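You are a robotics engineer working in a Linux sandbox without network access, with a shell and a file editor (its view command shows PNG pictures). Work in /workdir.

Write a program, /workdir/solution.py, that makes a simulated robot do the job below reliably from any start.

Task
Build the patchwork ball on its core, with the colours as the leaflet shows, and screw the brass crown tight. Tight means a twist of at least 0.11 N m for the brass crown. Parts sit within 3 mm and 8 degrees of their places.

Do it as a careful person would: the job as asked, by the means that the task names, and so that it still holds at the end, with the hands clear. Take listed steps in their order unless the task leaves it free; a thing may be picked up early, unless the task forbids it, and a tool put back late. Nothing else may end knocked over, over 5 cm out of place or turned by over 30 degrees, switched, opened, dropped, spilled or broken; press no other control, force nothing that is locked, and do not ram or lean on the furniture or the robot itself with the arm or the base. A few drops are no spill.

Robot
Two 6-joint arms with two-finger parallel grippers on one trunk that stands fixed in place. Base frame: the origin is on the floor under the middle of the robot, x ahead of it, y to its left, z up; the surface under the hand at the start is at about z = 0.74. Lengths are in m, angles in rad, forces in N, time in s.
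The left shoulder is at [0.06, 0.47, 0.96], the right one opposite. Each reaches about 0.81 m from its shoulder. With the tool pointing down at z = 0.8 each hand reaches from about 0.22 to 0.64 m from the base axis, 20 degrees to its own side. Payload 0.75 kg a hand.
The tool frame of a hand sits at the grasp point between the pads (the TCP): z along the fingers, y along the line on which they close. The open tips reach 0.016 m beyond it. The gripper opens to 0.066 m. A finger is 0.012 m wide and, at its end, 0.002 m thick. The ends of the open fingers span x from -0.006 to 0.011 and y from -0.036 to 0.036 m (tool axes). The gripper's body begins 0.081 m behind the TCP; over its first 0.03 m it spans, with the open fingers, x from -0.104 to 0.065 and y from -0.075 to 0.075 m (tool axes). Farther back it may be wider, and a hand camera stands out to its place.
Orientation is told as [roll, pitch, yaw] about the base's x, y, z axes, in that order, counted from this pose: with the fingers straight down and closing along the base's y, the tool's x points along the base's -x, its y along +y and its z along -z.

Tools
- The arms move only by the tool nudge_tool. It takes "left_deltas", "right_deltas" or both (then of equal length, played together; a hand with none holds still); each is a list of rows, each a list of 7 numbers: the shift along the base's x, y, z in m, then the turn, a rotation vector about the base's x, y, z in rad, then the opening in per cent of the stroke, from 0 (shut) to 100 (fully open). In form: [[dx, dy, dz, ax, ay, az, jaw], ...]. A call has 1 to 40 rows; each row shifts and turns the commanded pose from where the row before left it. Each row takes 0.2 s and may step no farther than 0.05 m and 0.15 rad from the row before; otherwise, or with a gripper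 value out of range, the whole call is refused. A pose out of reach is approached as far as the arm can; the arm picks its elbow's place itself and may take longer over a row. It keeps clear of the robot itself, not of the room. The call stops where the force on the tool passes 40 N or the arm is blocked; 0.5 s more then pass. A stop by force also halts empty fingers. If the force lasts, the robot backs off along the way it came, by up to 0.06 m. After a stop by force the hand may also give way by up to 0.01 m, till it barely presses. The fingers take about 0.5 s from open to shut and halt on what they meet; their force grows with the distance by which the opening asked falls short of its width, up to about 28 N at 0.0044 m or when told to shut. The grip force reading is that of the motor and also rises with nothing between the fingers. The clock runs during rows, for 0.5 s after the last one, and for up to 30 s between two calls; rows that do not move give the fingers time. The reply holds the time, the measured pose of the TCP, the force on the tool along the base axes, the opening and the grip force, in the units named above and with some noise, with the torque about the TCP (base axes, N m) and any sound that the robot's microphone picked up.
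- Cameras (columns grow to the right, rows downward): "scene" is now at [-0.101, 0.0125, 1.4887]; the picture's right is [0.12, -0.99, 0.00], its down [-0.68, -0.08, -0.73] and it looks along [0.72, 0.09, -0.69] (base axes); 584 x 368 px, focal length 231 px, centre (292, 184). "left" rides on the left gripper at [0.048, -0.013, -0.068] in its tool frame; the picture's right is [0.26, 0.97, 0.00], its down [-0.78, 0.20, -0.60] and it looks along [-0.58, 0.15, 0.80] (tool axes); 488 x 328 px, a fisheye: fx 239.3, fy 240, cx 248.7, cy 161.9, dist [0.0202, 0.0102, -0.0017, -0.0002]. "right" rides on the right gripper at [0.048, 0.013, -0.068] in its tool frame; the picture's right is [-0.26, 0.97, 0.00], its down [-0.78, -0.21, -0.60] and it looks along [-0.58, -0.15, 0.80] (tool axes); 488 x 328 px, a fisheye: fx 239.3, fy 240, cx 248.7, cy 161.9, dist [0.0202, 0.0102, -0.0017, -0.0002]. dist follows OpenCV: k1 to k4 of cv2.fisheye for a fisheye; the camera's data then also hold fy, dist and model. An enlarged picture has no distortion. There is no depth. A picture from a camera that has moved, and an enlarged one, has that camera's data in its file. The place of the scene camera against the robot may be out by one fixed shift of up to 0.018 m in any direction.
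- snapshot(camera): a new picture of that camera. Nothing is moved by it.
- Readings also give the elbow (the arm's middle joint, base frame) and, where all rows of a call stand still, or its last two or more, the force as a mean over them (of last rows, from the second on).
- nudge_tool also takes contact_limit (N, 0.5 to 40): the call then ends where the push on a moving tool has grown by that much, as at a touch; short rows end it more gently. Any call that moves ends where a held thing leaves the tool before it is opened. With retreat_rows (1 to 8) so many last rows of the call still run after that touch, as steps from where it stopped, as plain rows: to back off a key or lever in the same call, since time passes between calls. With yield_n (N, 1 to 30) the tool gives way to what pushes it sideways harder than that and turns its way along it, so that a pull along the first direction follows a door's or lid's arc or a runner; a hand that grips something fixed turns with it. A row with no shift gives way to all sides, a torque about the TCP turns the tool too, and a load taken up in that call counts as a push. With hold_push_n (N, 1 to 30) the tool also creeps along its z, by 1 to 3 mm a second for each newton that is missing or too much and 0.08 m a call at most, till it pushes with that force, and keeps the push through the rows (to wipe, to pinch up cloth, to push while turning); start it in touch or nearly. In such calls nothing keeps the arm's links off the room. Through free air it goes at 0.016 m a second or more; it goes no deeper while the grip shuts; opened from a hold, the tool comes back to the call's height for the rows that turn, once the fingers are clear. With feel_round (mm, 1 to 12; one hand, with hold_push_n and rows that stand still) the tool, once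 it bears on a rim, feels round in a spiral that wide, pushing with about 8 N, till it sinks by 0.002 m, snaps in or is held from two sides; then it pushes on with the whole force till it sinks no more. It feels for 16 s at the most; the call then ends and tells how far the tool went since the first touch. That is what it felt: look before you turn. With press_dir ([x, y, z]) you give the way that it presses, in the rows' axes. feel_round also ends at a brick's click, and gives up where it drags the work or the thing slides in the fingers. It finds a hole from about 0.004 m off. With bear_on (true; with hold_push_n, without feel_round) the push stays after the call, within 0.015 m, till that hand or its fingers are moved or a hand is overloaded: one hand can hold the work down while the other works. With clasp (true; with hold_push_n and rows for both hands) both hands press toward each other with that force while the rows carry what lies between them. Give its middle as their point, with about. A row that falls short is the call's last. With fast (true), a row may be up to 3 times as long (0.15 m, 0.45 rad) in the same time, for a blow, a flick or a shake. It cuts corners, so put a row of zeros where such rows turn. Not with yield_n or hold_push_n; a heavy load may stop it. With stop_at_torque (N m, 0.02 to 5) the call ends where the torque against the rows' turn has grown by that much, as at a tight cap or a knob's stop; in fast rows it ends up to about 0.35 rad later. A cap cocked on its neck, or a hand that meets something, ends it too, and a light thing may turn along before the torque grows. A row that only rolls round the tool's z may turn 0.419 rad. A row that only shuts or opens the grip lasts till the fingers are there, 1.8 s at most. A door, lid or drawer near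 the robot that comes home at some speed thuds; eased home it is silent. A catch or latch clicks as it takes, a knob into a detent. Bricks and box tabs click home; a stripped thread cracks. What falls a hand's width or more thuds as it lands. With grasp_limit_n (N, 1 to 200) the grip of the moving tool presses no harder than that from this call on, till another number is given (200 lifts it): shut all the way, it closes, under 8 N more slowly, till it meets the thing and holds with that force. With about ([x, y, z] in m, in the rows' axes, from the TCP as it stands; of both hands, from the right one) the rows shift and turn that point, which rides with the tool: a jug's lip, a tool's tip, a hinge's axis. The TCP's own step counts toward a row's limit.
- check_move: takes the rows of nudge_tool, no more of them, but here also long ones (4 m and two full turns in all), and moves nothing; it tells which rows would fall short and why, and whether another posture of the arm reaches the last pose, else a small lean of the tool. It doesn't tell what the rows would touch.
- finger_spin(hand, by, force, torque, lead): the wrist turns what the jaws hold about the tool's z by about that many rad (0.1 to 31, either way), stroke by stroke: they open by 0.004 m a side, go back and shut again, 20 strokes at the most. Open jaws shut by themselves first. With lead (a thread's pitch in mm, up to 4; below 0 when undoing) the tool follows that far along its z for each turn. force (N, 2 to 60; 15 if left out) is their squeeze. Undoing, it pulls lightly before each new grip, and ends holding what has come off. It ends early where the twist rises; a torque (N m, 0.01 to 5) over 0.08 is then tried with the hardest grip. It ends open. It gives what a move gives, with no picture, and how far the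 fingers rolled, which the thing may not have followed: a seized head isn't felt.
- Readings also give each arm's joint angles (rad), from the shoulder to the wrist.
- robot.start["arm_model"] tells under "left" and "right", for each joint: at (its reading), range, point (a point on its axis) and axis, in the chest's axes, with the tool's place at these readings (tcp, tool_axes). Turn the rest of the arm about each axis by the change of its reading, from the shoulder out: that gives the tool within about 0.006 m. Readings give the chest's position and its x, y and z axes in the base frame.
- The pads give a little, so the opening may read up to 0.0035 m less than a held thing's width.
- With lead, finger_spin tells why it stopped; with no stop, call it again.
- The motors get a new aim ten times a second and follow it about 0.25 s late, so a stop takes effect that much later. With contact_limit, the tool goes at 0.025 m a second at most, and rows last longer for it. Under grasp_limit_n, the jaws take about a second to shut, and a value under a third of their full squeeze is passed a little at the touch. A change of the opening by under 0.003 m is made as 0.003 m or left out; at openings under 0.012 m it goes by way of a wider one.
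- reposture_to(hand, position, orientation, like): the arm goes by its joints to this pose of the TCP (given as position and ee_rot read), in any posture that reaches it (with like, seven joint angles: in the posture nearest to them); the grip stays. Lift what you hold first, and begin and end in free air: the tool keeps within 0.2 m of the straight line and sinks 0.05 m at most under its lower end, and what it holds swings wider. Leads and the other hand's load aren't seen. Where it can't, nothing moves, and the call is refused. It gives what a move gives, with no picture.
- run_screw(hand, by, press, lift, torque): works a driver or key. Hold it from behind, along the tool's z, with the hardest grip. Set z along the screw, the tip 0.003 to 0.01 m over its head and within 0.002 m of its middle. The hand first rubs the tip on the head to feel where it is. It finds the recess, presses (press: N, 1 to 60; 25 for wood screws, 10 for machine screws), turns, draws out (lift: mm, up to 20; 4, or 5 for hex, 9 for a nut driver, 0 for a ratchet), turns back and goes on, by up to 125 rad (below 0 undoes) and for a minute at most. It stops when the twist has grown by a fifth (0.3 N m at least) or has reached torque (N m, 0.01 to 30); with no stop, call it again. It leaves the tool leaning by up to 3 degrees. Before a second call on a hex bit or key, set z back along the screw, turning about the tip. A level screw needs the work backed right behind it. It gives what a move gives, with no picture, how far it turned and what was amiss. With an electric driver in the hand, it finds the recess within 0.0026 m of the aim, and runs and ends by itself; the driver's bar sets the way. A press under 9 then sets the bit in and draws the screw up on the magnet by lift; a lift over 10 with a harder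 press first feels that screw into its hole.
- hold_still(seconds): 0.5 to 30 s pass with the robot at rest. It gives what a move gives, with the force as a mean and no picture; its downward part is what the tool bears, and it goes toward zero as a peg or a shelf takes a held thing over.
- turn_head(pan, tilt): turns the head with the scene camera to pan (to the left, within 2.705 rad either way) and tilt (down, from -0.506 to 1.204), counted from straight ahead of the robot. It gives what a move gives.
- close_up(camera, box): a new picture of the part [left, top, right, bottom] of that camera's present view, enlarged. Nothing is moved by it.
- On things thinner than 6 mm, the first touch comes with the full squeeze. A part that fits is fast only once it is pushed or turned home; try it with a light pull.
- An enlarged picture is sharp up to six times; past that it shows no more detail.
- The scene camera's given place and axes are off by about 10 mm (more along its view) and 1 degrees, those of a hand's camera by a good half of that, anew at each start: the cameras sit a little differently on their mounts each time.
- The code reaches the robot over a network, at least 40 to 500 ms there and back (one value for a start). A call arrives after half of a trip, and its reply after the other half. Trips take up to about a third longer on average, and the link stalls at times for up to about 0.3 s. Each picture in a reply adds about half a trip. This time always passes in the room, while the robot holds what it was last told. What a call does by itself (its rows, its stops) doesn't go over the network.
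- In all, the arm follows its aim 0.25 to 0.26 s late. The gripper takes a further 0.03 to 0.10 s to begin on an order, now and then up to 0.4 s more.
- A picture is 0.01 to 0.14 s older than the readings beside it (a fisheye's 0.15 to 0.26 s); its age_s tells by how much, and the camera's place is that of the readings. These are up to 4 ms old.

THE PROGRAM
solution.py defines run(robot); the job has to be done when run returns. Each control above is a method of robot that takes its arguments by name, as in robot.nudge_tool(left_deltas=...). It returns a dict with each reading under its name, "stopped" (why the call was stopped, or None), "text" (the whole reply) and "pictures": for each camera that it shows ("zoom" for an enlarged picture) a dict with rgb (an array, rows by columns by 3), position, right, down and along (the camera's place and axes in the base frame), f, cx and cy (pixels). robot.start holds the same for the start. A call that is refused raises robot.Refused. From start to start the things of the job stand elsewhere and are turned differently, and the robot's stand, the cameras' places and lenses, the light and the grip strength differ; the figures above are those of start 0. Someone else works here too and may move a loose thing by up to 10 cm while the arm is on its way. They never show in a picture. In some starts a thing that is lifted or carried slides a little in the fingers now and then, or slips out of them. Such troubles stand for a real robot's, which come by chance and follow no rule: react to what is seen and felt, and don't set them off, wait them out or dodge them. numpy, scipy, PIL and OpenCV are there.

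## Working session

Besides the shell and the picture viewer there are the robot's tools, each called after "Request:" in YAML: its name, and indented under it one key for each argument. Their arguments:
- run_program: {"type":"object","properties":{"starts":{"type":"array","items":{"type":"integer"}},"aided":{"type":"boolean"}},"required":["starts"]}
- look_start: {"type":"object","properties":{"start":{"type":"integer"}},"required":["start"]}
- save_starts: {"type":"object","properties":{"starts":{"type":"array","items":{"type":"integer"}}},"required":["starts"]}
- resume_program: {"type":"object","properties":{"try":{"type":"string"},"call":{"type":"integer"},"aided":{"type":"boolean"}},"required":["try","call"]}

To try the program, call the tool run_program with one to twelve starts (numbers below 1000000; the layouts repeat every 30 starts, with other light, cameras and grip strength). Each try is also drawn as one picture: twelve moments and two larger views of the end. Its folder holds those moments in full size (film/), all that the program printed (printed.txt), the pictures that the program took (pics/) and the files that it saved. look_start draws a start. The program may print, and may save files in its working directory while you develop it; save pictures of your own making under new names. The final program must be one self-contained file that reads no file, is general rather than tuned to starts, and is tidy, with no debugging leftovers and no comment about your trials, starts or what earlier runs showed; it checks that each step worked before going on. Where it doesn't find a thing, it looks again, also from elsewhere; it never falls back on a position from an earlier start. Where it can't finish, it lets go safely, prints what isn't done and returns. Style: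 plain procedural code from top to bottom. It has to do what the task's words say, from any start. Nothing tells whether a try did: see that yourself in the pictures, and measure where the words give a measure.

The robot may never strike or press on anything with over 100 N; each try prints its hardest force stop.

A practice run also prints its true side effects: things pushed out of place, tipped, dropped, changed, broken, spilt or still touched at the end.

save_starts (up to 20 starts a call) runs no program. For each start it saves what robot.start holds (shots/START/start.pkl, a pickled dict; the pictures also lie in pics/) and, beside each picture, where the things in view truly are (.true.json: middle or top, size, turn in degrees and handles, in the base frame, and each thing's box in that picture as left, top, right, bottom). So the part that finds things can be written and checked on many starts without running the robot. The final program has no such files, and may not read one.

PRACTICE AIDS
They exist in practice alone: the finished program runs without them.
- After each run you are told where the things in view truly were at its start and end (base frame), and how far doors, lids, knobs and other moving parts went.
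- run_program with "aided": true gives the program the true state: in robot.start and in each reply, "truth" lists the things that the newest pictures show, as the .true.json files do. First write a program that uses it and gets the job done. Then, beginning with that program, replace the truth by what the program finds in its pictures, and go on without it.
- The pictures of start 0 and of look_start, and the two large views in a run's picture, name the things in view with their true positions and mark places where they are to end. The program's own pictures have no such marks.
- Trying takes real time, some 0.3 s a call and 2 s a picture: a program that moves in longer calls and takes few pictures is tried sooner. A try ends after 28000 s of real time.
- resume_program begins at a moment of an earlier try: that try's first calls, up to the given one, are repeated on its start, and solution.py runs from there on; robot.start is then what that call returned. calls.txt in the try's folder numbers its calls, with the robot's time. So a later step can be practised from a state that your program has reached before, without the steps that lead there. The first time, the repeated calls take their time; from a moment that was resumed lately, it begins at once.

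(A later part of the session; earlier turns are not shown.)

```bash
cd /workdir && cat src/h_*.py
```

```text
# ---------------------------------------------------------------- keeping clear, and choosing grips

FIXTURES = []  # solids that stay where they are
STANDOFF = 0.06
SPARE_OPENING = 0.016
RELEASE_OPENING = 0.008


def hand_points(width):
    """Points on the fingers, the gripper's body, its camera and the wrist, in the tool frame."""
    points = []
    for z in (16, 12, 7, 0, -10, -20, -32, -45, -57, -69):
        t = min(1.1, (16 - z) / 61)
        points += [(x, side * (width / MM / 2 + y), z) for side in (-1, 1) for y in (6.5 * t, 2.05 + 28 * t)
                   for x in np.linspace(-2.4 - 22.6 * t, 7.4 + 12.1 * t, 3)]
    points += [(x, y, -81) for x in np.linspace(-104, 65, 9) for y in np.linspace(-75, 75, 8)]
    points += [(x, y, -111) for x in (-104, 65) for y in np.linspace(-75, 75, 8)]
    points += [(x, y, -68) for x in (36, 60) for y in (-25, 0, 25)]
    return np.vstack([points, lathe([(60, -111), (55, -140), (50, -170), (50, -200)], 12)]) * MM


def obstacles(*ignored):
    """The solids to keep clear of, with some more room around things that only the scene camera has seen."""
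    solids = list(FIXTURES)
    for thing in THINGS:
        if thing["pose"] is not None and not any(thing is other for other in ignored):
            solids += [dict(part, planes=part["planes"] - [0, 0, 0, 0.15 * thing["doubt"]])
                       for part in moved(thing["kind"]["bulk"], thing["pose"])]
    return solids


def clearance(T, points, solids):
    """The least room left around points of the tool frame; the farther from the tips, the more they need."""
    need = np.clip(0.001 + 0.04 * (0.016 - points[:, 2]), 0.001, 0.005)
    points = apply(T, points)
    room = (points[:, 2] - TABLE - need).min()
    for part in solids:
        if norm(part["middle"] - T[:3, 3]) < part["radius"] + 0.23:
            near = ((points - part["middle"]) ** 2).sum(1) < (part["radius"] + 0.03) ** 2
            if near.any():
                gaps = (points[near] @ part["planes"][:, :3].T + part["planes"][:, 3]).max(1)
                room = min(room, (gaps - need[near]).min())
    return room


def strain(hand, T):
    """A cost that grows near the ends of the arm's range, and is infinite beyond them."""
    q = inverse(hand, T)
    if q is None:
        return np.inf
    motors = q - ARM[hand]["offset"]
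    spare = min(HIGHEST[1] - motors[1], (motors[2] - 0.33) / 3, (motors[4] - 0.2) / 2, (2.3 - abs(motors[3])) / 3,
                (HIGHEST[5] - 0.05 - abs(motors[5])) / 2, 1.9 - motors[4], 2.7 - motors[2])
    return np.inf if spare < 0.01 else 5 * max(0, 0.12 - spare)


def lean(T):
    return np.arccos(np.clip(-T[2, 2], -1, 1))


def reach_cost(hand, T, width, solids):
    """What it costs to come in along the fingers to a grip at T and to lift from there."""
    cost = 0
    way = [T, shift(z=0.04) @ T, T @ shift(z=-STANDOFF), T @ shift(z=-0.03), T @ shift(z=-0.015)]
    for pose in way[:3]:
        cost = max(cost, strain(hand, pose))
        if cost == np.inf:
            return cost
    points, room = hand_points(min(FULL_OPENING, width + SPARE_OPENING)), 1
    for pose in way:
        room = min(room, clearance(pose, points, solids))
        if room < 0:
            return np.inf
    return cost + 100 * max(0, 0.002 - room)


def level_pose(thing):
    """A thing's pose, raised by as much as it seems to be sunk in the table."""
    return shift(z=max(0, -underside(thing))) @ thing["pose"]


def ways_to_pick(thing, grips=None):
    """The (cost, hand, grip) by which a thing can be taken, the best first; grips that have missed cost more."""
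    pose, solids, ways = level_pose(thing), obstacles(thing), []
    for grip in grips or thing["kind"]["grips"]:
        T = pose @ grip["pose"]
        if lean(T) < 62 * DEG:
            cost = grip["cost"] + lean(T) + 0.3 * thing.get("missed", []).count(grip["width"])
            ways += [(cost + strain(hand, T), hand, grip) for hand in SIDE]
    for cost, hand, grip in sorted(ways, key=score_of):
        cost += reach_cost(hand, pose @ grip["pose"], grip["width"], solids)
        if cost < np.inf:
            yield cost, hand, grip


def seat_pose(seat, grip):
    """Where a part belongs on the core; a round part's turn is counted from the grip on it."""
    if seat["hole"][0]:
        return seat["pose"]
    side = grip["pose"][:2, 3] if norm(grip["pose"][:2, 3]) > 0.02 else grip["pose"][:2, 1]
    return seat["pose"] @ about_z(-np.arctan2(side[1], side[0]))


def way_to_seat(hand, grip, seats, solids):
    """The best (cost, seat, drop) for a thing in that grip: it is let go as low as the fingers fit."""
    best, points = (np.inf, None, None), hand_points(grip["width"] + RELEASE_OPENING)
    for seat in seats:
        T = core()["pose"] @ seat_pose(seat, grip) @ grip["pose"]
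        if lean(T) > seat["lean"]:
            continue
        cost = max(strain(hand, shift(z=height) @ T) for height in (0, seat["entry"] + 0.02)) + 0.5 * lean(T)
        if cost < best[0]:
            for height in seat["drops"]:
                if len(seat["drops"]) > 1 and clearance(shift(z=height) @ T, points, solids) < 0:
                    break
                best = min(best, (cost + 40 * height, seat, height), key=score_of)
    return best


def plan_fitting(things, seats):
    """The best (thing, hand, grip) that leads straight from the table to a seat, or None."""
    best, solids = (np.inf, None), obstacles()
    for thing in things:
        for cost, hand, grip in ways_to_pick(thing):
            if cost > best[0] or grip["cost"] > 1:
                break
            best = min(best, (cost + way_to_seat(hand, grip, seats, solids)[0], (thing, hand, grip)), key=score_of)
    return best[1]


def cells_of(places):
    return ((places[..., :2] - MAP[0, 0]) / CELL).round().astype(np.int32)


def distance_map(solids):
    """For each map cell, how far it is from the footprints of the solids."""
    free = np.ones(MAP.shape[:2], np.uint8)
    for part in solids:
        cv2.fillConvexPoly(free, cv2.convexHull(cells_of(part["corners"])[:, ::-1].copy()), 0)
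    return cv2.distanceTransform(free, cv2.DIST_L2, 5) * CELL


def free_spots(hand, thing):
    """Places on the table, handy for that arm, that leave room around a thing and for the core's way."""
    points = MAP
    room = np.minimum(distance_map(obstacles(thing)), cv2.distanceTransform(SCENE["table"], cv2.DIST_L2, 5) * CELL - 0.05)
    for place in [core()["pose"][:2, 3], *SCENE["core's way"][::3]]:
        room = np.minimum(room, norm(points - place, axis=2) - 0.1)
    room -= thing["kind"]["radius"]
    merit = np.minimum(room, 0.06) - 0.3 * abs(norm(points - shoulder(hand)[:2], axis=2) - 0.4) - 0.03 * abs(points[..., 1])
    merit[(room < 0.01) | (points[..., 0] < 0.24 + thing["kind"]["radius"])] = -np.inf
    spots = []
    while len(spots) < 4 and merit.max() > -np.inf:
        spots.append(points[np.unravel_index(merit.argmax(), merit.shape)])
        merit[norm(points - spots[-1], axis=2) < 0.06] = -np.inf
    return spots


def way_to_table(hand, grip, spots, stances, solids):
    """The best (cost, pose) in which to set down a thing in that grip."""
    ways = []
    for order, stance in enumerate(stances):
        if lean(stance @ grip["pose"]) < 62 * DEG:
            poses = [(rank, shift(*spot, 0.001) @ about_z(angle) @ stance)
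                     for rank, spot in enumerate(spots) for angle in np.arange(12) * 30 * DEG]
            ways += [(0.5 * order + 0.2 * rank + lean(pose @ grip["pose"]) + strain(hand, pose @ grip["pose"])
                      + 0.1 * abs(wrap(heading(pose) - np.pi)), pose) for rank, pose in poses]
    for cost, pose in sorted(ways, key=score_of):
        if cost < np.inf and reach_cost(hand, pose @ grip["pose"], grip["width"] - 0.006, solids) < np.inf:
            return cost, pose
    return np.inf, None


def plan_moving(things, stances):
    """The best (thing, hand, grip) by which one of the things can be set down at a handy spot, or None."""
    best = np.inf, None
    for thing in things:
        spots, solids = {hand: free_spots(hand, thing) for hand in SIDE}, obstacles(thing)
        for count, (cost, hand, grip) in enumerate(ways_to_pick(thing)):
            if cost > best[0] or (count > 10 and best[1]):
                break
            best = min(best, (cost + way_to_table(hand, grip, spots[hand], stances, solids)[0], (thing, hand, grip)),
                       key=score_of)
    return best[1]


def plan_core_way():
    """The cheapest way, as map points, on which to slide the core to where both hands reach all round it."""
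    if not core()["kind"]["grips"]:
        return core()["pose"][None, :2, 3]
    points = MAP[::2, ::2]
    far = [norm(points - shoulder(hand)[:2], axis=2) for hand in SIDE]
    fixed, loose = distance_map(FIXTURES)[::2, ::2], distance_map(obstacles(core())[len(FIXTURES):])[::2, ::2]
    fixed = np.minimum(fixed, cv2.distanceTransform(SCENE["table"], cv2.DIST_L2, 5)[::2, ::2] * CELL - 0.02)
    toll = 1 + 30 * ramp(fixed, 0.075, 0.06) + 3 * ramp(fixed, 0.11, 0.07) + 4 * ramp(loose, 0.09, 0.07)
    toll += 30 * ramp(np.minimum(*far), 0.67, 0.72) + 1000 * (fixed < 0.06)
    graph = grid_to_graph(toll)
    start = norm(points - core()["pose"][:2, 3], axis=2).argmin()
    costs, previous = dijkstra(graph, indices=start, return_predecessors=True)
    unfit = 60 * np.maximum(0, np.maximum(*far) - 0.525) + 60 * np.maximum(0, 0.26 - points[..., 0])
    unfit += 0.6 * ramp(loose, 0.11, 0.07) + 1.5 * ramp(fixed, 0.11, 0.06)
    cells = [(2 * CELL * costs + unfit.ravel()).argmin()]
    while cells[-1] != start:
        cells.append(previous[cells[-1]])
    return points.reshape(-1, 2)[cells[::-1]]


def grid_to_graph(toll):
    index = np.arange(toll.size).reshape(toll.shape)
    inner, links = index[2:-2, 2:-2].ravel(), []
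    for step in [(a, b) for a in range(-2, 3) for b in range(-2, 3) if np.gcd(a, b) == 1]:
        neighbours = inner + step[0] * toll.shape[1] + step[1]
        links.append([toll.ravel()[neighbours] * norm(step), inner, neighbours])
    weights, sources, targets = np.hstack(links)
    return csr_matrix((weights, (sources.astype(int), targets.astype(int))), shape=(toll.size, toll.size))


def plan_slide(way):
    """The (hand, grip, end) for the longest straight pull along the way, or None."""
    start, solids = core()["pose"], obstacles(core())
    room = distance_map(solids)
    least = min(0.068, room[tuple(cells_of(start[:3, 3]))] - CELL)
    ways = list(ways_to_pick(core()))
    for end in way[norm(way - start[:2, 3], axis=1) < 0.16][:0:-1]:
        stops = start[:2, 3] + np.linspace(0, 1, 9)[:, None] * (end - start[:2, 3])
        if room[tuple(cells_of(stops).T)].min() < least:
            continue
        for _, hand, grip in ways:
            poses = [shift(*stop - start[:2, 3]) @ start @ grip["pose"] for stop in stops[::-2]]
            if lean(poses[0]) > 24 * DEG and all(reach_cost(hand, T, grip["width"], solids) < np.inf for T in poses):
                return hand, grip, end
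    return None


def raised(hand, T, height):
    """The pose lifted to at least that height, and drawn toward the shoulder as far as the arm needs."""
    inward = (shoulder(hand) - T[:3, 3]) * [1, 1, 0]
    for pull in np.arange(0, 0.4, 0.02):
        pose = frame(pull * inward + UP * max(0, height - T[2, 3])) @ T
        q = inverse(hand, pose)
        if q is not None and (q[2] > 0.45 or height <= T[2, 3]):
            return pose
    return T


def route(hand, goal):
    """Joint angles that lead up, across and down to a pose, no higher than is needed to pass over everything."""
    load = ARM[hand].get("load")
    points, solids, start = hand_points(FULL_OPENING), obstacles(), tool(hand)
    if load:
        points = np.vstack([points, apply(inv(load["grip"]["pose"]), corners_of(load["kind"]["bulk"]))])
    for height in TABLE + np.arange(0.22 if core().get("doubt", 1) > 0.02 else 0.04, 0.32, 0.03):
        first, last = raised(hand, start, height), raised(hand, goal, height)
        a, b = inverse(hand, first), inverse(hand, last)
        across = np.linspace(a, b, int(abs(b - a).max() / 0.1 + abs(b - a)[:3].max() / 0.04) + 2)
        need = np.clip(0.5 * norm(first[:2, 3] - last[:2, 3]) + 0.03 * abs(b - a).max(), 0.004, 0.018)
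        if all(clearance(forward(hand, q), points, solids) > need for q in across):
            break
    up = straight(hand, start, first) + [a] if height > start[2, 3] else []
    down = [b] + straight(hand, last, goal) if height > goal[2, 3] else []
    return [q for q in up + [b] + down if q is not None]
```

```bash
cd /workdir && cat src/i_*.py
```

```text
# ---------------------------------------------------------------- moving about and looking

def park(robot, hand):
    goal = shift(0.3, 0.55 * SIDE[hand], 1.08) @ DOWN
    if norm(difference(goal, tool(hand))[:3]) > 0.06:
        follow(robot, hand, route(hand, goal))


def travel(robot, hand, goal):
    park(robot, "left" if hand == "right" else "right")
    return follow(robot, hand, route(hand, goal), rest=1)


def glide(robot, hand, goal, stride=0.02, **options):
    path = [q for q in straight(hand, tool(hand), goal) if q is not None]
    return follow(robot, hand, path, stride, rest=1, **options)


def scene_view(robot):
    """The whole table, pieced together from enlarged pictures of the scene camera."""
    for hand in SIDE:
        park(robot, hand)
    READINGS.update(robot.turn_head(pan=0, tilt=0.9))
    rows, columns = SCENE["picture"]["rgb"].shape[:2]
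    width = int(min(0.6 * SCENE["picture"]["f"], columns / 3))
    height = round(width * rows / columns)
    tiles = [[robot.close_up(camera="scene", box=[left, top, left + width, top + height])["pictures"]["zoom"]
              for left in range(columns // 2 - 3 * width // 2, columns // 2 + width, width)]
             for top in (rows // 2 - height, rows // 2)]
    picture = dict(tiles[0][0], rgb=np.vstack([np.hstack([tile["rgb"] for tile in row]) for row in tiles]))
    SCENE.setdefault("stated", stated_camera(picture))
    return as_view(picture, SCENE.setdefault("eye", SCENE["stated"]))


def find_all(robot, things, count):
    """Look for lost things with the scene camera, then with the hands' cameras, until enough of them are known."""
    def enough():
        return sum(thing["pose"] is not None for thing in things) >= count

    places = [(hand, np.array([x, y * SIDE[hand], TABLE])) for hand in SIDE
              for x, y in ((0.3, 0.12), (0.6, 0.12), (0.6, 0.42), (0.35, 0.5))]
    for hand, place in [("head", None), *places, ("head", None)]:
        if enough():
            return
        if hand == "head":
            view = scene_view(robot)
            SCENE.setdefault("table", table_top(view, colours(view)))
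        elif go_facing(robot, hand, place, 0, 0, 0.24):
            view = close_view(robot, hand, place, 0.2)
        else:
            continue
        find_missing(view, cv2.erode(SCENE["table"], np.ones((9, 9))))
    if not enough():
        raise RuntimeError(f"the {things[0]['name']} part can't be found")


def refind_core(robot):
    """Look for the core, with all that is on it, around the place where it stood."""
    kind, last, core()["doubt"] = core()["kind"], core()["pose"], 0.025
    view = scene_view(robot)
    part, _ = cut_out(view, view["tones"], apply(last, kind["middle"]), 0.22, 384)
    score, pose = best_fit(part, kind, [last @ about_z(angle * DEG) for angle in (0, -15, 15)], 0.12, STANDING, None, 8)
    if score > 0.3:
        core()["pose"] = upright(pose)
    elif kind is KINDS["core"]:
        lose(core())
        find_all(robot, [core()], 1)


def along_ray(eye_pose, ray, height):
    direction = eye_pose[:3, :3] @ ray
    return eye_pose[:3, 3] + direction * (height - eye_pose[2, 3]) / direction[2]


def measured(thing, pose):
    """Take over a hand camera's measurement, and correct the scene camera's place with it."""
    def misfits(step):
        eye_pose = displaced(SCENE["stated"], step)
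        misses = [(along_ray(eye_pose, ray, point[2]) - point)[:2] / 0.003 for ray, point in SCENE["marks"]]
        return np.concatenate([miss / (1 + miss @ miss / 9) ** 0.4 for miss in misses] + [step / 0.015])

    thing.update(pose=upright(pose) if thing is core() else pose, doubt=0.004)
    if "ray" in thing:
        SCENE["marks"].append((thing.pop("ray"), middle(thing)))
        SCENE["eye"] = displaced(SCENE["stated"], least_squares(misfits, np.zeros(6), x_scale=0.01).x)
        for other in THINGS:
            if "ray" in other:
                other["pose"] = frame(along_ray(SCENE["eye"], other["ray"], middle(other)[2]) - middle(other)) @ other["pose"]


def lose(thing):
    thing["pose"] = None
    thing.pop("ray", None)
    thing.pop("grip", None)


def view_of(robot, hand, kind, pose, reach):
    """An enlarged view of a thing, which knows what stands in its way, and the mask of the thing's colours."""
    centre = apply(pose, kind["middle"])
    view = close_view(robot, hand, centre, kind["radius"] + reach + 0.004)
    view["screens"] += [(thing["kind"]["shape"], thing["pose"]) for thing in THINGS
                        if thing["pose"] is not None and thing["pose"] is not pose and norm(middle(thing) - centre) < 0.15]
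    load = ARM[hand].get("load")
    if load and load["kind"] is not kind:
        view["screens"].append((load["kind"]["shape"], held_pose(hand)))
    return view, None if kind is core()["kind"] else colour_mask(view, kind["shape"], pose, kind["middle"], 0.5 * reach)


def look_at(robot, hand, thing):
    """Measure a thing that stands on something; tell whether it is still about there."""
    kind, guess, reach = thing["kind"], thing["pose"], thing["doubt"] + 0.006
    view, mask = view_of(robot, hand, kind, guess, reach)
    poses = [displaced(guess, [0, 0, 0, 0, 0, angle * DEG], kind["middle"]) for angle in (0, -9, 9)]
    score, pose = best_fit(view, kind, poses, reach, STANDING, mask)
    if score < 0.55 and thing is not core():
        fits = [(score, pose), *any_way_up(view, kind, middle(thing), mask)]
        leaning = [fit(view, kind["shape"], start, start, LEANING, kind["middle"], mask) for _, start in fits]
        score, pose = max(fits + [(score - 0.04, pose) for score, pose in leaning], key=score_of)
    if score > 0.42:
        period = kind["period"] * DEG
        measured(thing, pose @ about_z(-period * round(heading(inv(guess) @ pose) / period)))
    elif thing is core():
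        refind_core(robot)
    else:
        SCENE["refuted"].append(middle(thing))
        lose(thing)
    return score > 0.42


def visit(robot, thing):
    """Measure a thing with the nearer hand's camera; tell whether it was there."""
    hand = "left" if middle(thing)[1] > 0 else "right"
    return go_facing(robot, hand, middle(thing), 0, 0, 0.06 + thing["kind"]["radius"]) and look_at(robot, hand, thing)


def held_pose(hand):
    return tool(hand) @ inv(ARM[hand]["load"]["grip"]["pose"])


def look_in_hand(robot, hand):
    """Measure how the load sits in the fingers; tell whether it was made out."""
    thing = ARM[hand]["load"]
    kind, guess = thing["kind"], held_pose(hand)
    view, mask = view_of(robot, hand, kind, guess, 0.008)
    spread = [0.004] * 3 + [0.1] * 3
    score, pose = best_fit(view, kind, [guess], 0.005, spread, mask, 2)
    if score < 0.53:
        swings = [tool(hand) @ shift(z=0.01 + slip) @ about_y(swing * DEG) @ about_x(roll * DEG) @ shift(z=-0.01)
                  @ inv(thing["grip"]["pose"])
                  for swing in range(-50, 51, 10) for slip, roll in ((0, 0), (0.005, 0), (0, 18), (0, -18))]
        score, pose = max((score, pose), best_fit(view, kind, swings, 0.012, spread, mask), key=score_of)
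    if score > 0.4:
        thing["grip"] = dict(thing["grip"], pose=inv(pose) @ tool(hand))
    return score > 0.4


def go_facing(robot, hand, point, spin, roll, distance):
    """Face a point from as nearly above as the arm allows; tell whether there was a way."""
    bearing = np.arctan2(*(point - shoulder(hand))[1::-1])
    for extra in np.arange(0, 0.3, 0.03):
        for tilt in np.arange(15, 66, 5) * DEG:
            T = (frame(point) @ about_z(bearing) @ about_x(roll * DEG) @ about_y(-tilt) @ about_z(spin * DEG) @ DOWN
                 @ shift(z=-distance - extra))
            if strain(hand, T) < 0.3 and clearance(T, hand_points(FULL_OPENING), obstacles()) > 0.015:
                travel(robot, hand, T)
                return True
    return False


def sight_core(robot, hand, reach):
    """Measure the bare core freely, and learn the arm's errors from it."""
    guess = core()["pose"]
    view = close_view(robot, hand, apply(guess, 0.07 * UP), 0.085 + reach / 2)
    poses = [shift(z=reach * height) @ guess @ about_z(angle * DEG) for height in (0, -0.3, 0.3) for angle in (0, -8, 8)]
    score, pose = best_fit(view, core()["kind"], poses, reach, [0.02] * 3 + [0.1] * 3, None)
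    if score > 0.5:
        SIGHTINGS.append((hand, motor_angles(hand), inv(eye(hand)) @ pose, len(SITES) - 1))
        calibrate()
        core().update(pose=site_pose(SITES[-1]), doubt=0.004)
    return score > 0.5


def new_site():
    SITES.append(np.r_[core()["pose"][:2, 3], heading(core()["pose"])])


def study_core(robot, hands, views):
    """Let the hands look at the core from several sides; tell whether it was seen and stayed where it was."""
    new_site()
    for hand in hands:
        for spin, roll in views:
            first = not any(sighting[0] == hand for sighting in SIGHTINGS)
            place = apply(core()["pose"], CORE_PIVOT)
            if go_facing(robot, hand, place, spin, roll, 0.13 if first else 0.1):
                if not sight_core(robot, hand, 0.06 if first else 0.03):
                    refind_core(robot)
                    if norm(apply(core()["pose"], CORE_PIVOT) - place) > 0.04:
                        return False
    core()["pose"] = site_pose(SITES[-1])
    return any(sighting[3] == len(SITES) - 1 for sighting in SIGHTINGS)
```

```bash
cd /workdir && cat src/j_*.py
```

```text
# ---------------------------------------------------------------- handling things

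def take_hold(robot, hand, thing, grip):
    """Look at a thing from close by, go in and shut the fingers on it."""
    planned = thing["pose"] @ grip["pose"]
    ARM[hand]["jaw"] = 100 * min(1, (grip["width"] + SPARE_OPENING) / FULL_OPENING)
    travel(robot, hand, planned @ shift(z=-STANDOFF))
    if not look_at(robot, hand, thing):
        return False
    goal = thing["pose"] @ grip["pose"]
    miss = difference(goal, planned)
    blocked = reach_cost(hand, level_pose(thing) @ grip["pose"], grip["width"], obstacles(thing)) == np.inf
    if norm(miss[:3]) > (0.002 if blocked else 0.015) or norm(miss[3:]) > (3 if blocked else 12) * DEG:
        return False
    glide(robot, hand, goal @ shift(z=-0.04))
    glide(robot, hand, shift(z=0.0005) @ goal, 0.012)
    settle(robot, hand, goal)
    for width in (grip["width"] - 0.007, 0):
        set_jaws(robot, hand, width)
        if abs(opening(hand) - grip["width"]) > 0.0038:
            let_go(robot, hand, grip["width"] + SPARE_OPENING, tool(hand) @ shift(z=-STANDOFF))
            thing.update(doubt=0.02, missed=thing.get("missed", []) + [grip["width"]])
            return False
    return True


def let_go(robot, hand, width, retreat):
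    set_jaws(robot, hand, width)
    ARM[hand].pop("load", {}).pop("grip", None)
    glide(robot, hand, retreat)


def holding(hand):
    """Tell whether the load is still in the fingers; if it isn't, it counts as lost."""
    thing = ARM[hand].get("load")
    if thing and opening(hand) < 0.4 * thing["grip"]["width"]:
        lose(ARM[hand].pop("load"))
    return "load" in ARM[hand]


def pick_up(robot, thing, hand, grip):
    if not take_hold(robot, hand, thing, grip):
        return False
    thing.update(grip=dict(grip, pose=inv(thing["pose"]) @ tool(hand)), pose=None)
    ARM[hand]["load"] = thing
    glide(robot, hand, shift(z=0.04) @ tool(hand), 0.01)
    if holding(hand):
        look_in_hand(robot, hand)
    return holding(hand)


def set_down(robot, hand, stances):
    """Put the load on a free spot of the table, in the first of the stances that its grip allows."""
    thing = ARM[hand]["load"]
    spots, solids = free_spots(hand, thing), obstacles()
    _, pose = way_to_table(hand, thing["grip"], spots, stances, solids)
    if pose is None:
        goal = shift(*spots[0]) @ DOWN
        lowest = apply(goal @ inv(thing["grip"]["pose"]), corners_of(thing["kind"]["bulk"]))[:, 2].min()
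        pose = shift(z=TABLE + 0.002 - min(lowest, -0.016)) @ goal @ inv(thing["grip"]["pose"])
    goal = pose @ thing["grip"]["pose"]
    travel(robot, hand, shift(z=0.03) @ goal)
    if holding(hand):
        glide(robot, hand, goal, 0.008)
        settle(robot, hand, goal, 3 * MM)
    if holding(hand):
        pose = held_pose(hand)
        let_go(robot, hand, opening(hand) + SPARE_OPENING, tool(hand) @ shift(z=-STANDOFF))
        thing.update(pose=pose, doubt=0.02)
        look_at(robot, hand, thing)


def stances_for(name, flat_side_up):
    """How a thing may be let go on the table so that it ends as it is needed; a segment rolls onto its dome."""
    if KIND_OF[name] != "segment":
        return [ON_TABLE]
    angles = (124, 150, 180, 100, 80) if flat_side_up else (0, 15, 30, 42)
    return [lying(SEGMENT, SEGMENT_MIDDLE, (np.sin(angle * DEG), 0, -np.cos(angle * DEG))) for angle in angles]


def move_aside(robot, things, flat_side_up=False):
    """Bring one of the things to a handy spot; tell whether there was a way to try."""
    for thing in things:
        stances = stances_for(thing["name"], flat_side_up)
        plan = plan_moving([thing], stances)
        if plan:
            if pick_up(robot, *plan):
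                set_down(robot, plan[1], stances)
            return True
    return False


def pull_core(robot, hand, grip, end):
    """Slide the heavy core over the table, easing some of its weight."""
    if not take_hold(robot, hand, core(), grip):
        return
    held = inv(tool(hand)) @ core()["pose"]
    goal = shift(*end - core()["pose"][:2, 3]) @ tool(hand)
    step = difference(goal, tool(hand))[:3]
    aim = frame(0.012 * step / norm(step) + 0.008 * UP) @ goal
    glide(robot, hand, shift(z=0.008) @ tool(hand))
    glide(robot, hand, shift(z=-0.008) @ aim, 0.008)
    lag = difference(aim, tool(hand))[:3]
    glide(robot, hand, frame(-0.8 * lag) @ tool(hand), 0.008)
    core().update(pose=upright(tool(hand) @ held), doubt=0.015)
    let_go(robot, hand, FULL_OPENING, tool(hand) @ shift(z=-STANDOFF))
    look_at(robot, hand, core())


def bring_core_near(robot):
    """Clear a way and slide the core to where both hands can work on it."""
    for _ in range(30):
        way = SCENE["core's way"] = plan_core_way()
        loose = [(min(norm(way - middle(thing)[:2], axis=1).min(), norm(way[-1] - middle(thing)[:2]) - 0.02)
                  - thing["kind"]["radius"], thing) for thing in THINGS[1:] if thing["pose"] is not None and not fixed(thing)]
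        loose = sorted(loose, key=score_of)
        if move_aside(robot, [thing for room, thing in loose if room < 0.072]):
            continue
        if norm(way[-1] - way[0]) < 0.012:
            break
        plan = plan_slide(way)
        if plan:
            pull_core(robot, *plan)
        elif not move_aside(robot, [thing for room, thing in loose if room < 0.13]):
            break
    SCENE["core's way"] = []


def fixed(thing):
    """Tell whether a thing still sits on its peg or rest."""
    return underside(thing) > 0.007


def over_seat(hand, seat, height):
    grip = ARM[hand]["load"]["grip"]
    return shift(z=height) @ core()["pose"] @ seat_pose(seat, grip) @ grip["pose"]


def seat_miss(pose, seat):
    """How a pose lies against a seat, in the core's axes: the shift of its hole and its turn."""
    there = inv(core()["pose"]) @ pose
    spin = 0 if seat["hole"][0] else heading(there) - heading(seat["pose"])
    return difference(there, seat["pose"] @ about_z(spin), seat["hole"])


def check_core(robot, hand, near):
    """Measure the core from beside a pose, where the load hides the least of it."""
    points, solids = hand_points(FULL_OPENING), obstacles()
    options = []
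    for x, y in [(x, y) for x in (-0.08, -0.04, 0, 0.04, 0.08) for y in (-0.06, 0, 0.06)]:
        T = near @ shift(x, y)
        T = shift(z=max(0, near[2, 3] - T[2, 3])) @ T
        if strain(hand, T) < np.inf and clearance(T, points, solids) > 0.005:
            view = {"eye": T @ ARM[hand]["mount"], "f": 240, "centre": np.array([200, 190]), "rgb": np.zeros((380, 400)),
                    "screens": [(finger_shapes(opening(hand)), T),
                                (ARM[hand]["load"]["kind"]["shape"], T @ inv(ARM[hand]["load"]["grip"]["pose"]))]}
            options.append((len(outline(view, core()["kind"]["shape"], core()["pose"])["at"]) * (1 - np.hypot(x, y)), T))
    travel(robot, hand, max(options, key=score_of, default=(0, near))[1])
    if not holding(hand):
        return False
    kind, pose = core()["kind"], core()["pose"]
    view, _ = view_of(robot, hand, kind, pose, 0.01)
    score, pose = best_fit(view, kind, [pose], 0.008, [0.005, 0.005, 0.001, 0.002, 0.002, 0.01], None, 2)
    if score > 0.38:
        core()["pose"] = upright(pose)
    else:
        refind_core(robot)
    return score > 0.38


def stir(robot, hand, pivot, step, radius):
    """Shift a point of the tool a little while the wrist makes it circle, so that a hole slips over its dowel."""
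    start = tool(hand)
    lever = apply(start, pivot) - apply(start, -0.1998 * UP)
    poses = [start]
    for k in range(1, 13):
        aside = step * [1, 1, 0] + radius * min(1, (12 - k) / 2) * about_z(abs(k - 6) * 72 * DEG)[:3, 0]
        poses.append(displaced(start, np.r_[aside + UP * step[2] * k / 12, np.cross(lever, aside) / (lever @ lever)], pivot))
    poses.append(poses[-1])
    return play(robot, hand, [difference(b, a).tolist() + [ARM[hand]["jaw"]] for a, b in zip(poses, poses[1:])])


def stir_down(robot, hand, goal, pivot, stride, radius):
    """Stir the tool down to a pose, stride by stride, until it is there or something holds it up."""
    asked = np.inf
    for _ in range(14):
        miss = difference(tool(hand), goal, pivot)[:3]
        asked = min(asked, miss[2])
        lag, step = miss[2] - asked, -np.r_[0.6 * miss[:2], min(stride, miss[2])]
        if miss[2] < 0.0015 or lag > 0.008 or not stir(robot, hand, pivot, step, radius + 0.2 * lag):
            return
        asked += step[2]


def thread_on(robot, hand, seats):
    """Lower the load onto a seat's dowel, as far as the fingers fit; gives the seat and the height left, or None."""
    thing = ARM[hand]["load"]
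    for aim in np.array([(0, 0), (0, 0), (1.5, 0), (-1, 1.5), (-1, -1.5)]) * MM:
        _, seat, drop = way_to_seat(hand, thing["grip"], seats, obstacles())
        if seat is None or not check_core(robot, hand, over_seat(hand, seat, seat["entry"] + 0.03)):
            return None
        travel(robot, hand, over_seat(hand, seat, seat["entry"] + 0.02))
        if not holding(hand) or not look_in_hand(robot, hand):
            return None
        _, seat, drop = way_to_seat(hand, thing["grip"], [seat], obstacles())
        if seat is None:
            continue
        mouth = apply(inv(thing["grip"]["pose"]), seat["hole"])
        glide(robot, hand, over_seat(hand, seat, seat["entry"] + 0.006), 0.006)
        stir_down(robot, hand, shift(*aim) @ over_seat(hand, seat, seat["entry"] - seat["bite"]), mouth, 0.003, 0.003)
        if not holding(hand):
            return seat, seat["entry"]
        seen = look_in_hand(robot, hand)
        miss = seat_miss(held_pose(hand), seat)
        if seen and miss[2] < seat["entry"] - 0.5 * seat["bite"] and norm(miss[:2]) < 0.004:
            if norm(miss[3:]) > 2 * DEG:
                glide(robot, hand, over_seat(hand, seat, miss[2] - 0.003), 0.006)
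            stir_down(robot, hand, over_seat(hand, seat, drop), mouth, 0.014, 0.0015)
            return seat, seat_miss(held_pose(hand), seat)[2]
        glide(robot, hand, shift(z=0.025) @ tool(hand), 0.008)
        if not holding(hand):
            return seat, seat["entry"]
    return None


def press_down(robot, seat, pose):
    """Push a part that hangs above its seat down with the shut fingertips."""
    height, solids, ways = seat_miss(pose, seat)[2], obstacles(), []
    spot = max(np.array(seat["press at"]), key=lambda point: apply(pose, point)[2])
    spot = apply(core()["pose"] @ seat["pose"], spot)
    for hand in SIDE:
        for spin in np.arange(0, 360, 15) * DEG:
            for tilt in np.array([0, -12, 12]) * DEG:
                T = frame(spot) @ about_z(spin) @ about_y(tilt) @ DOWN @ shift(-0.0025, 0, -0.016)
                room = clearance(shift(z=0.005) @ T, hand_points(0), solids)
                cost = strain(hand, T) + strain(hand, shift(z=height + 0.015) @ T) + abs(tilt) - 100 * min(room, 0)
                ways.append((cost, hand, T))
    cost, hand, T = min(ways, key=score_of)
    if cost < np.inf:
        ARM[hand]["jaw"] = 0
        travel(robot, hand, shift(z=height + 0.015) @ T)
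        stir_down(robot, hand, shift(z=0.004) @ T, 0.016 * UP, 0.008, 0.002)
        glide(robot, hand, shift(z=height + 0.03) @ T)
        set_jaws(robot, hand, FULL_OPENING)


def inspect_seat(robot, hand, kind, seat, drop):
    """The pose of a part that has been let go over its seat, or None if it isn't there."""
    seated = core()["pose"] @ seat["pose"]
    view, _ = view_of(robot, hand, kind, shift(z=drop / 2) @ seated, 0.008 + drop / 2)
    fits = []
    for height in np.linspace(0, drop, int(drop / 0.006) + 2):
        pose = shift(z=height) @ seated
        mask = colour_mask(view, kind["shape"], pose, kind["middle"], 0.005)
        for angle in (0, -7, 7):
            start = displaced(pose, [0, 0, 0, 0, 0, angle * DEG], seat["hole"])
            fits.append(fit(view, kind["shape"], start, start, [0.001, 0.001, 0.003, 0.04, 0.04, 0.1], seat["hole"], mask))
    score, pose = max(fits, key=score_of)
    return pose if score > 0.4 else None


def straighten(robot, seat, askew):
    """Push a segment that sits askew into line with one open finger; gives the hand that did, or None."""
    kind, seated = KINDS["segment"], core()["pose"] @ seat["pose"]
    side = np.sign(askew * seated[2, 2])
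    normal, spot = np.array([-0.5, 0.866 * side, 0]), np.array([40.2, 22.4 * side, 9])
    pushes = pinches(spot, spot - normal * FULL_OPENING / MM, 4.5, 0)
    outward = seated[:3, :3] @ normal
    aside = frame(0.009 * outward)
    _, hand, push = next(ways_to_pick({"kind": kind, "pose": aside @ seated}, pushes), (None, None, None))
    if hand is None:
        return None
    ARM[hand]["jaw"] = 100
    travel(robot, hand, aside @ seated @ push["pose"] @ shift(z=-STANDOFF))
    pose = inspect_seat(robot, hand, kind, seat, 0)
    if pose is not None:
        goal = displaced(pose, seat_miss(pose, seat) * [0, 0, 0, 0, 0, -1], seat["hole"]) @ push["pose"]
        glide(robot, hand, aside @ goal @ shift(z=-0.03))
        settle(robot, hand, aside @ goal @ shift(z=-0.03))
        glide(robot, hand, aside @ goal, 0.008)
        for _ in range(7):
            left = difference(tool(hand), goal)[:3] @ outward
            if left > 0.7 * MM:
                glide(robot, hand, frame(-0.6 * left * outward) @ tool(hand), 0.003)
        glide(robot, hand, aside @ goal, 0.005)
        glide(robot, hand, aside @ goal @ shift(z=-STANDOFF))
    return hand
```

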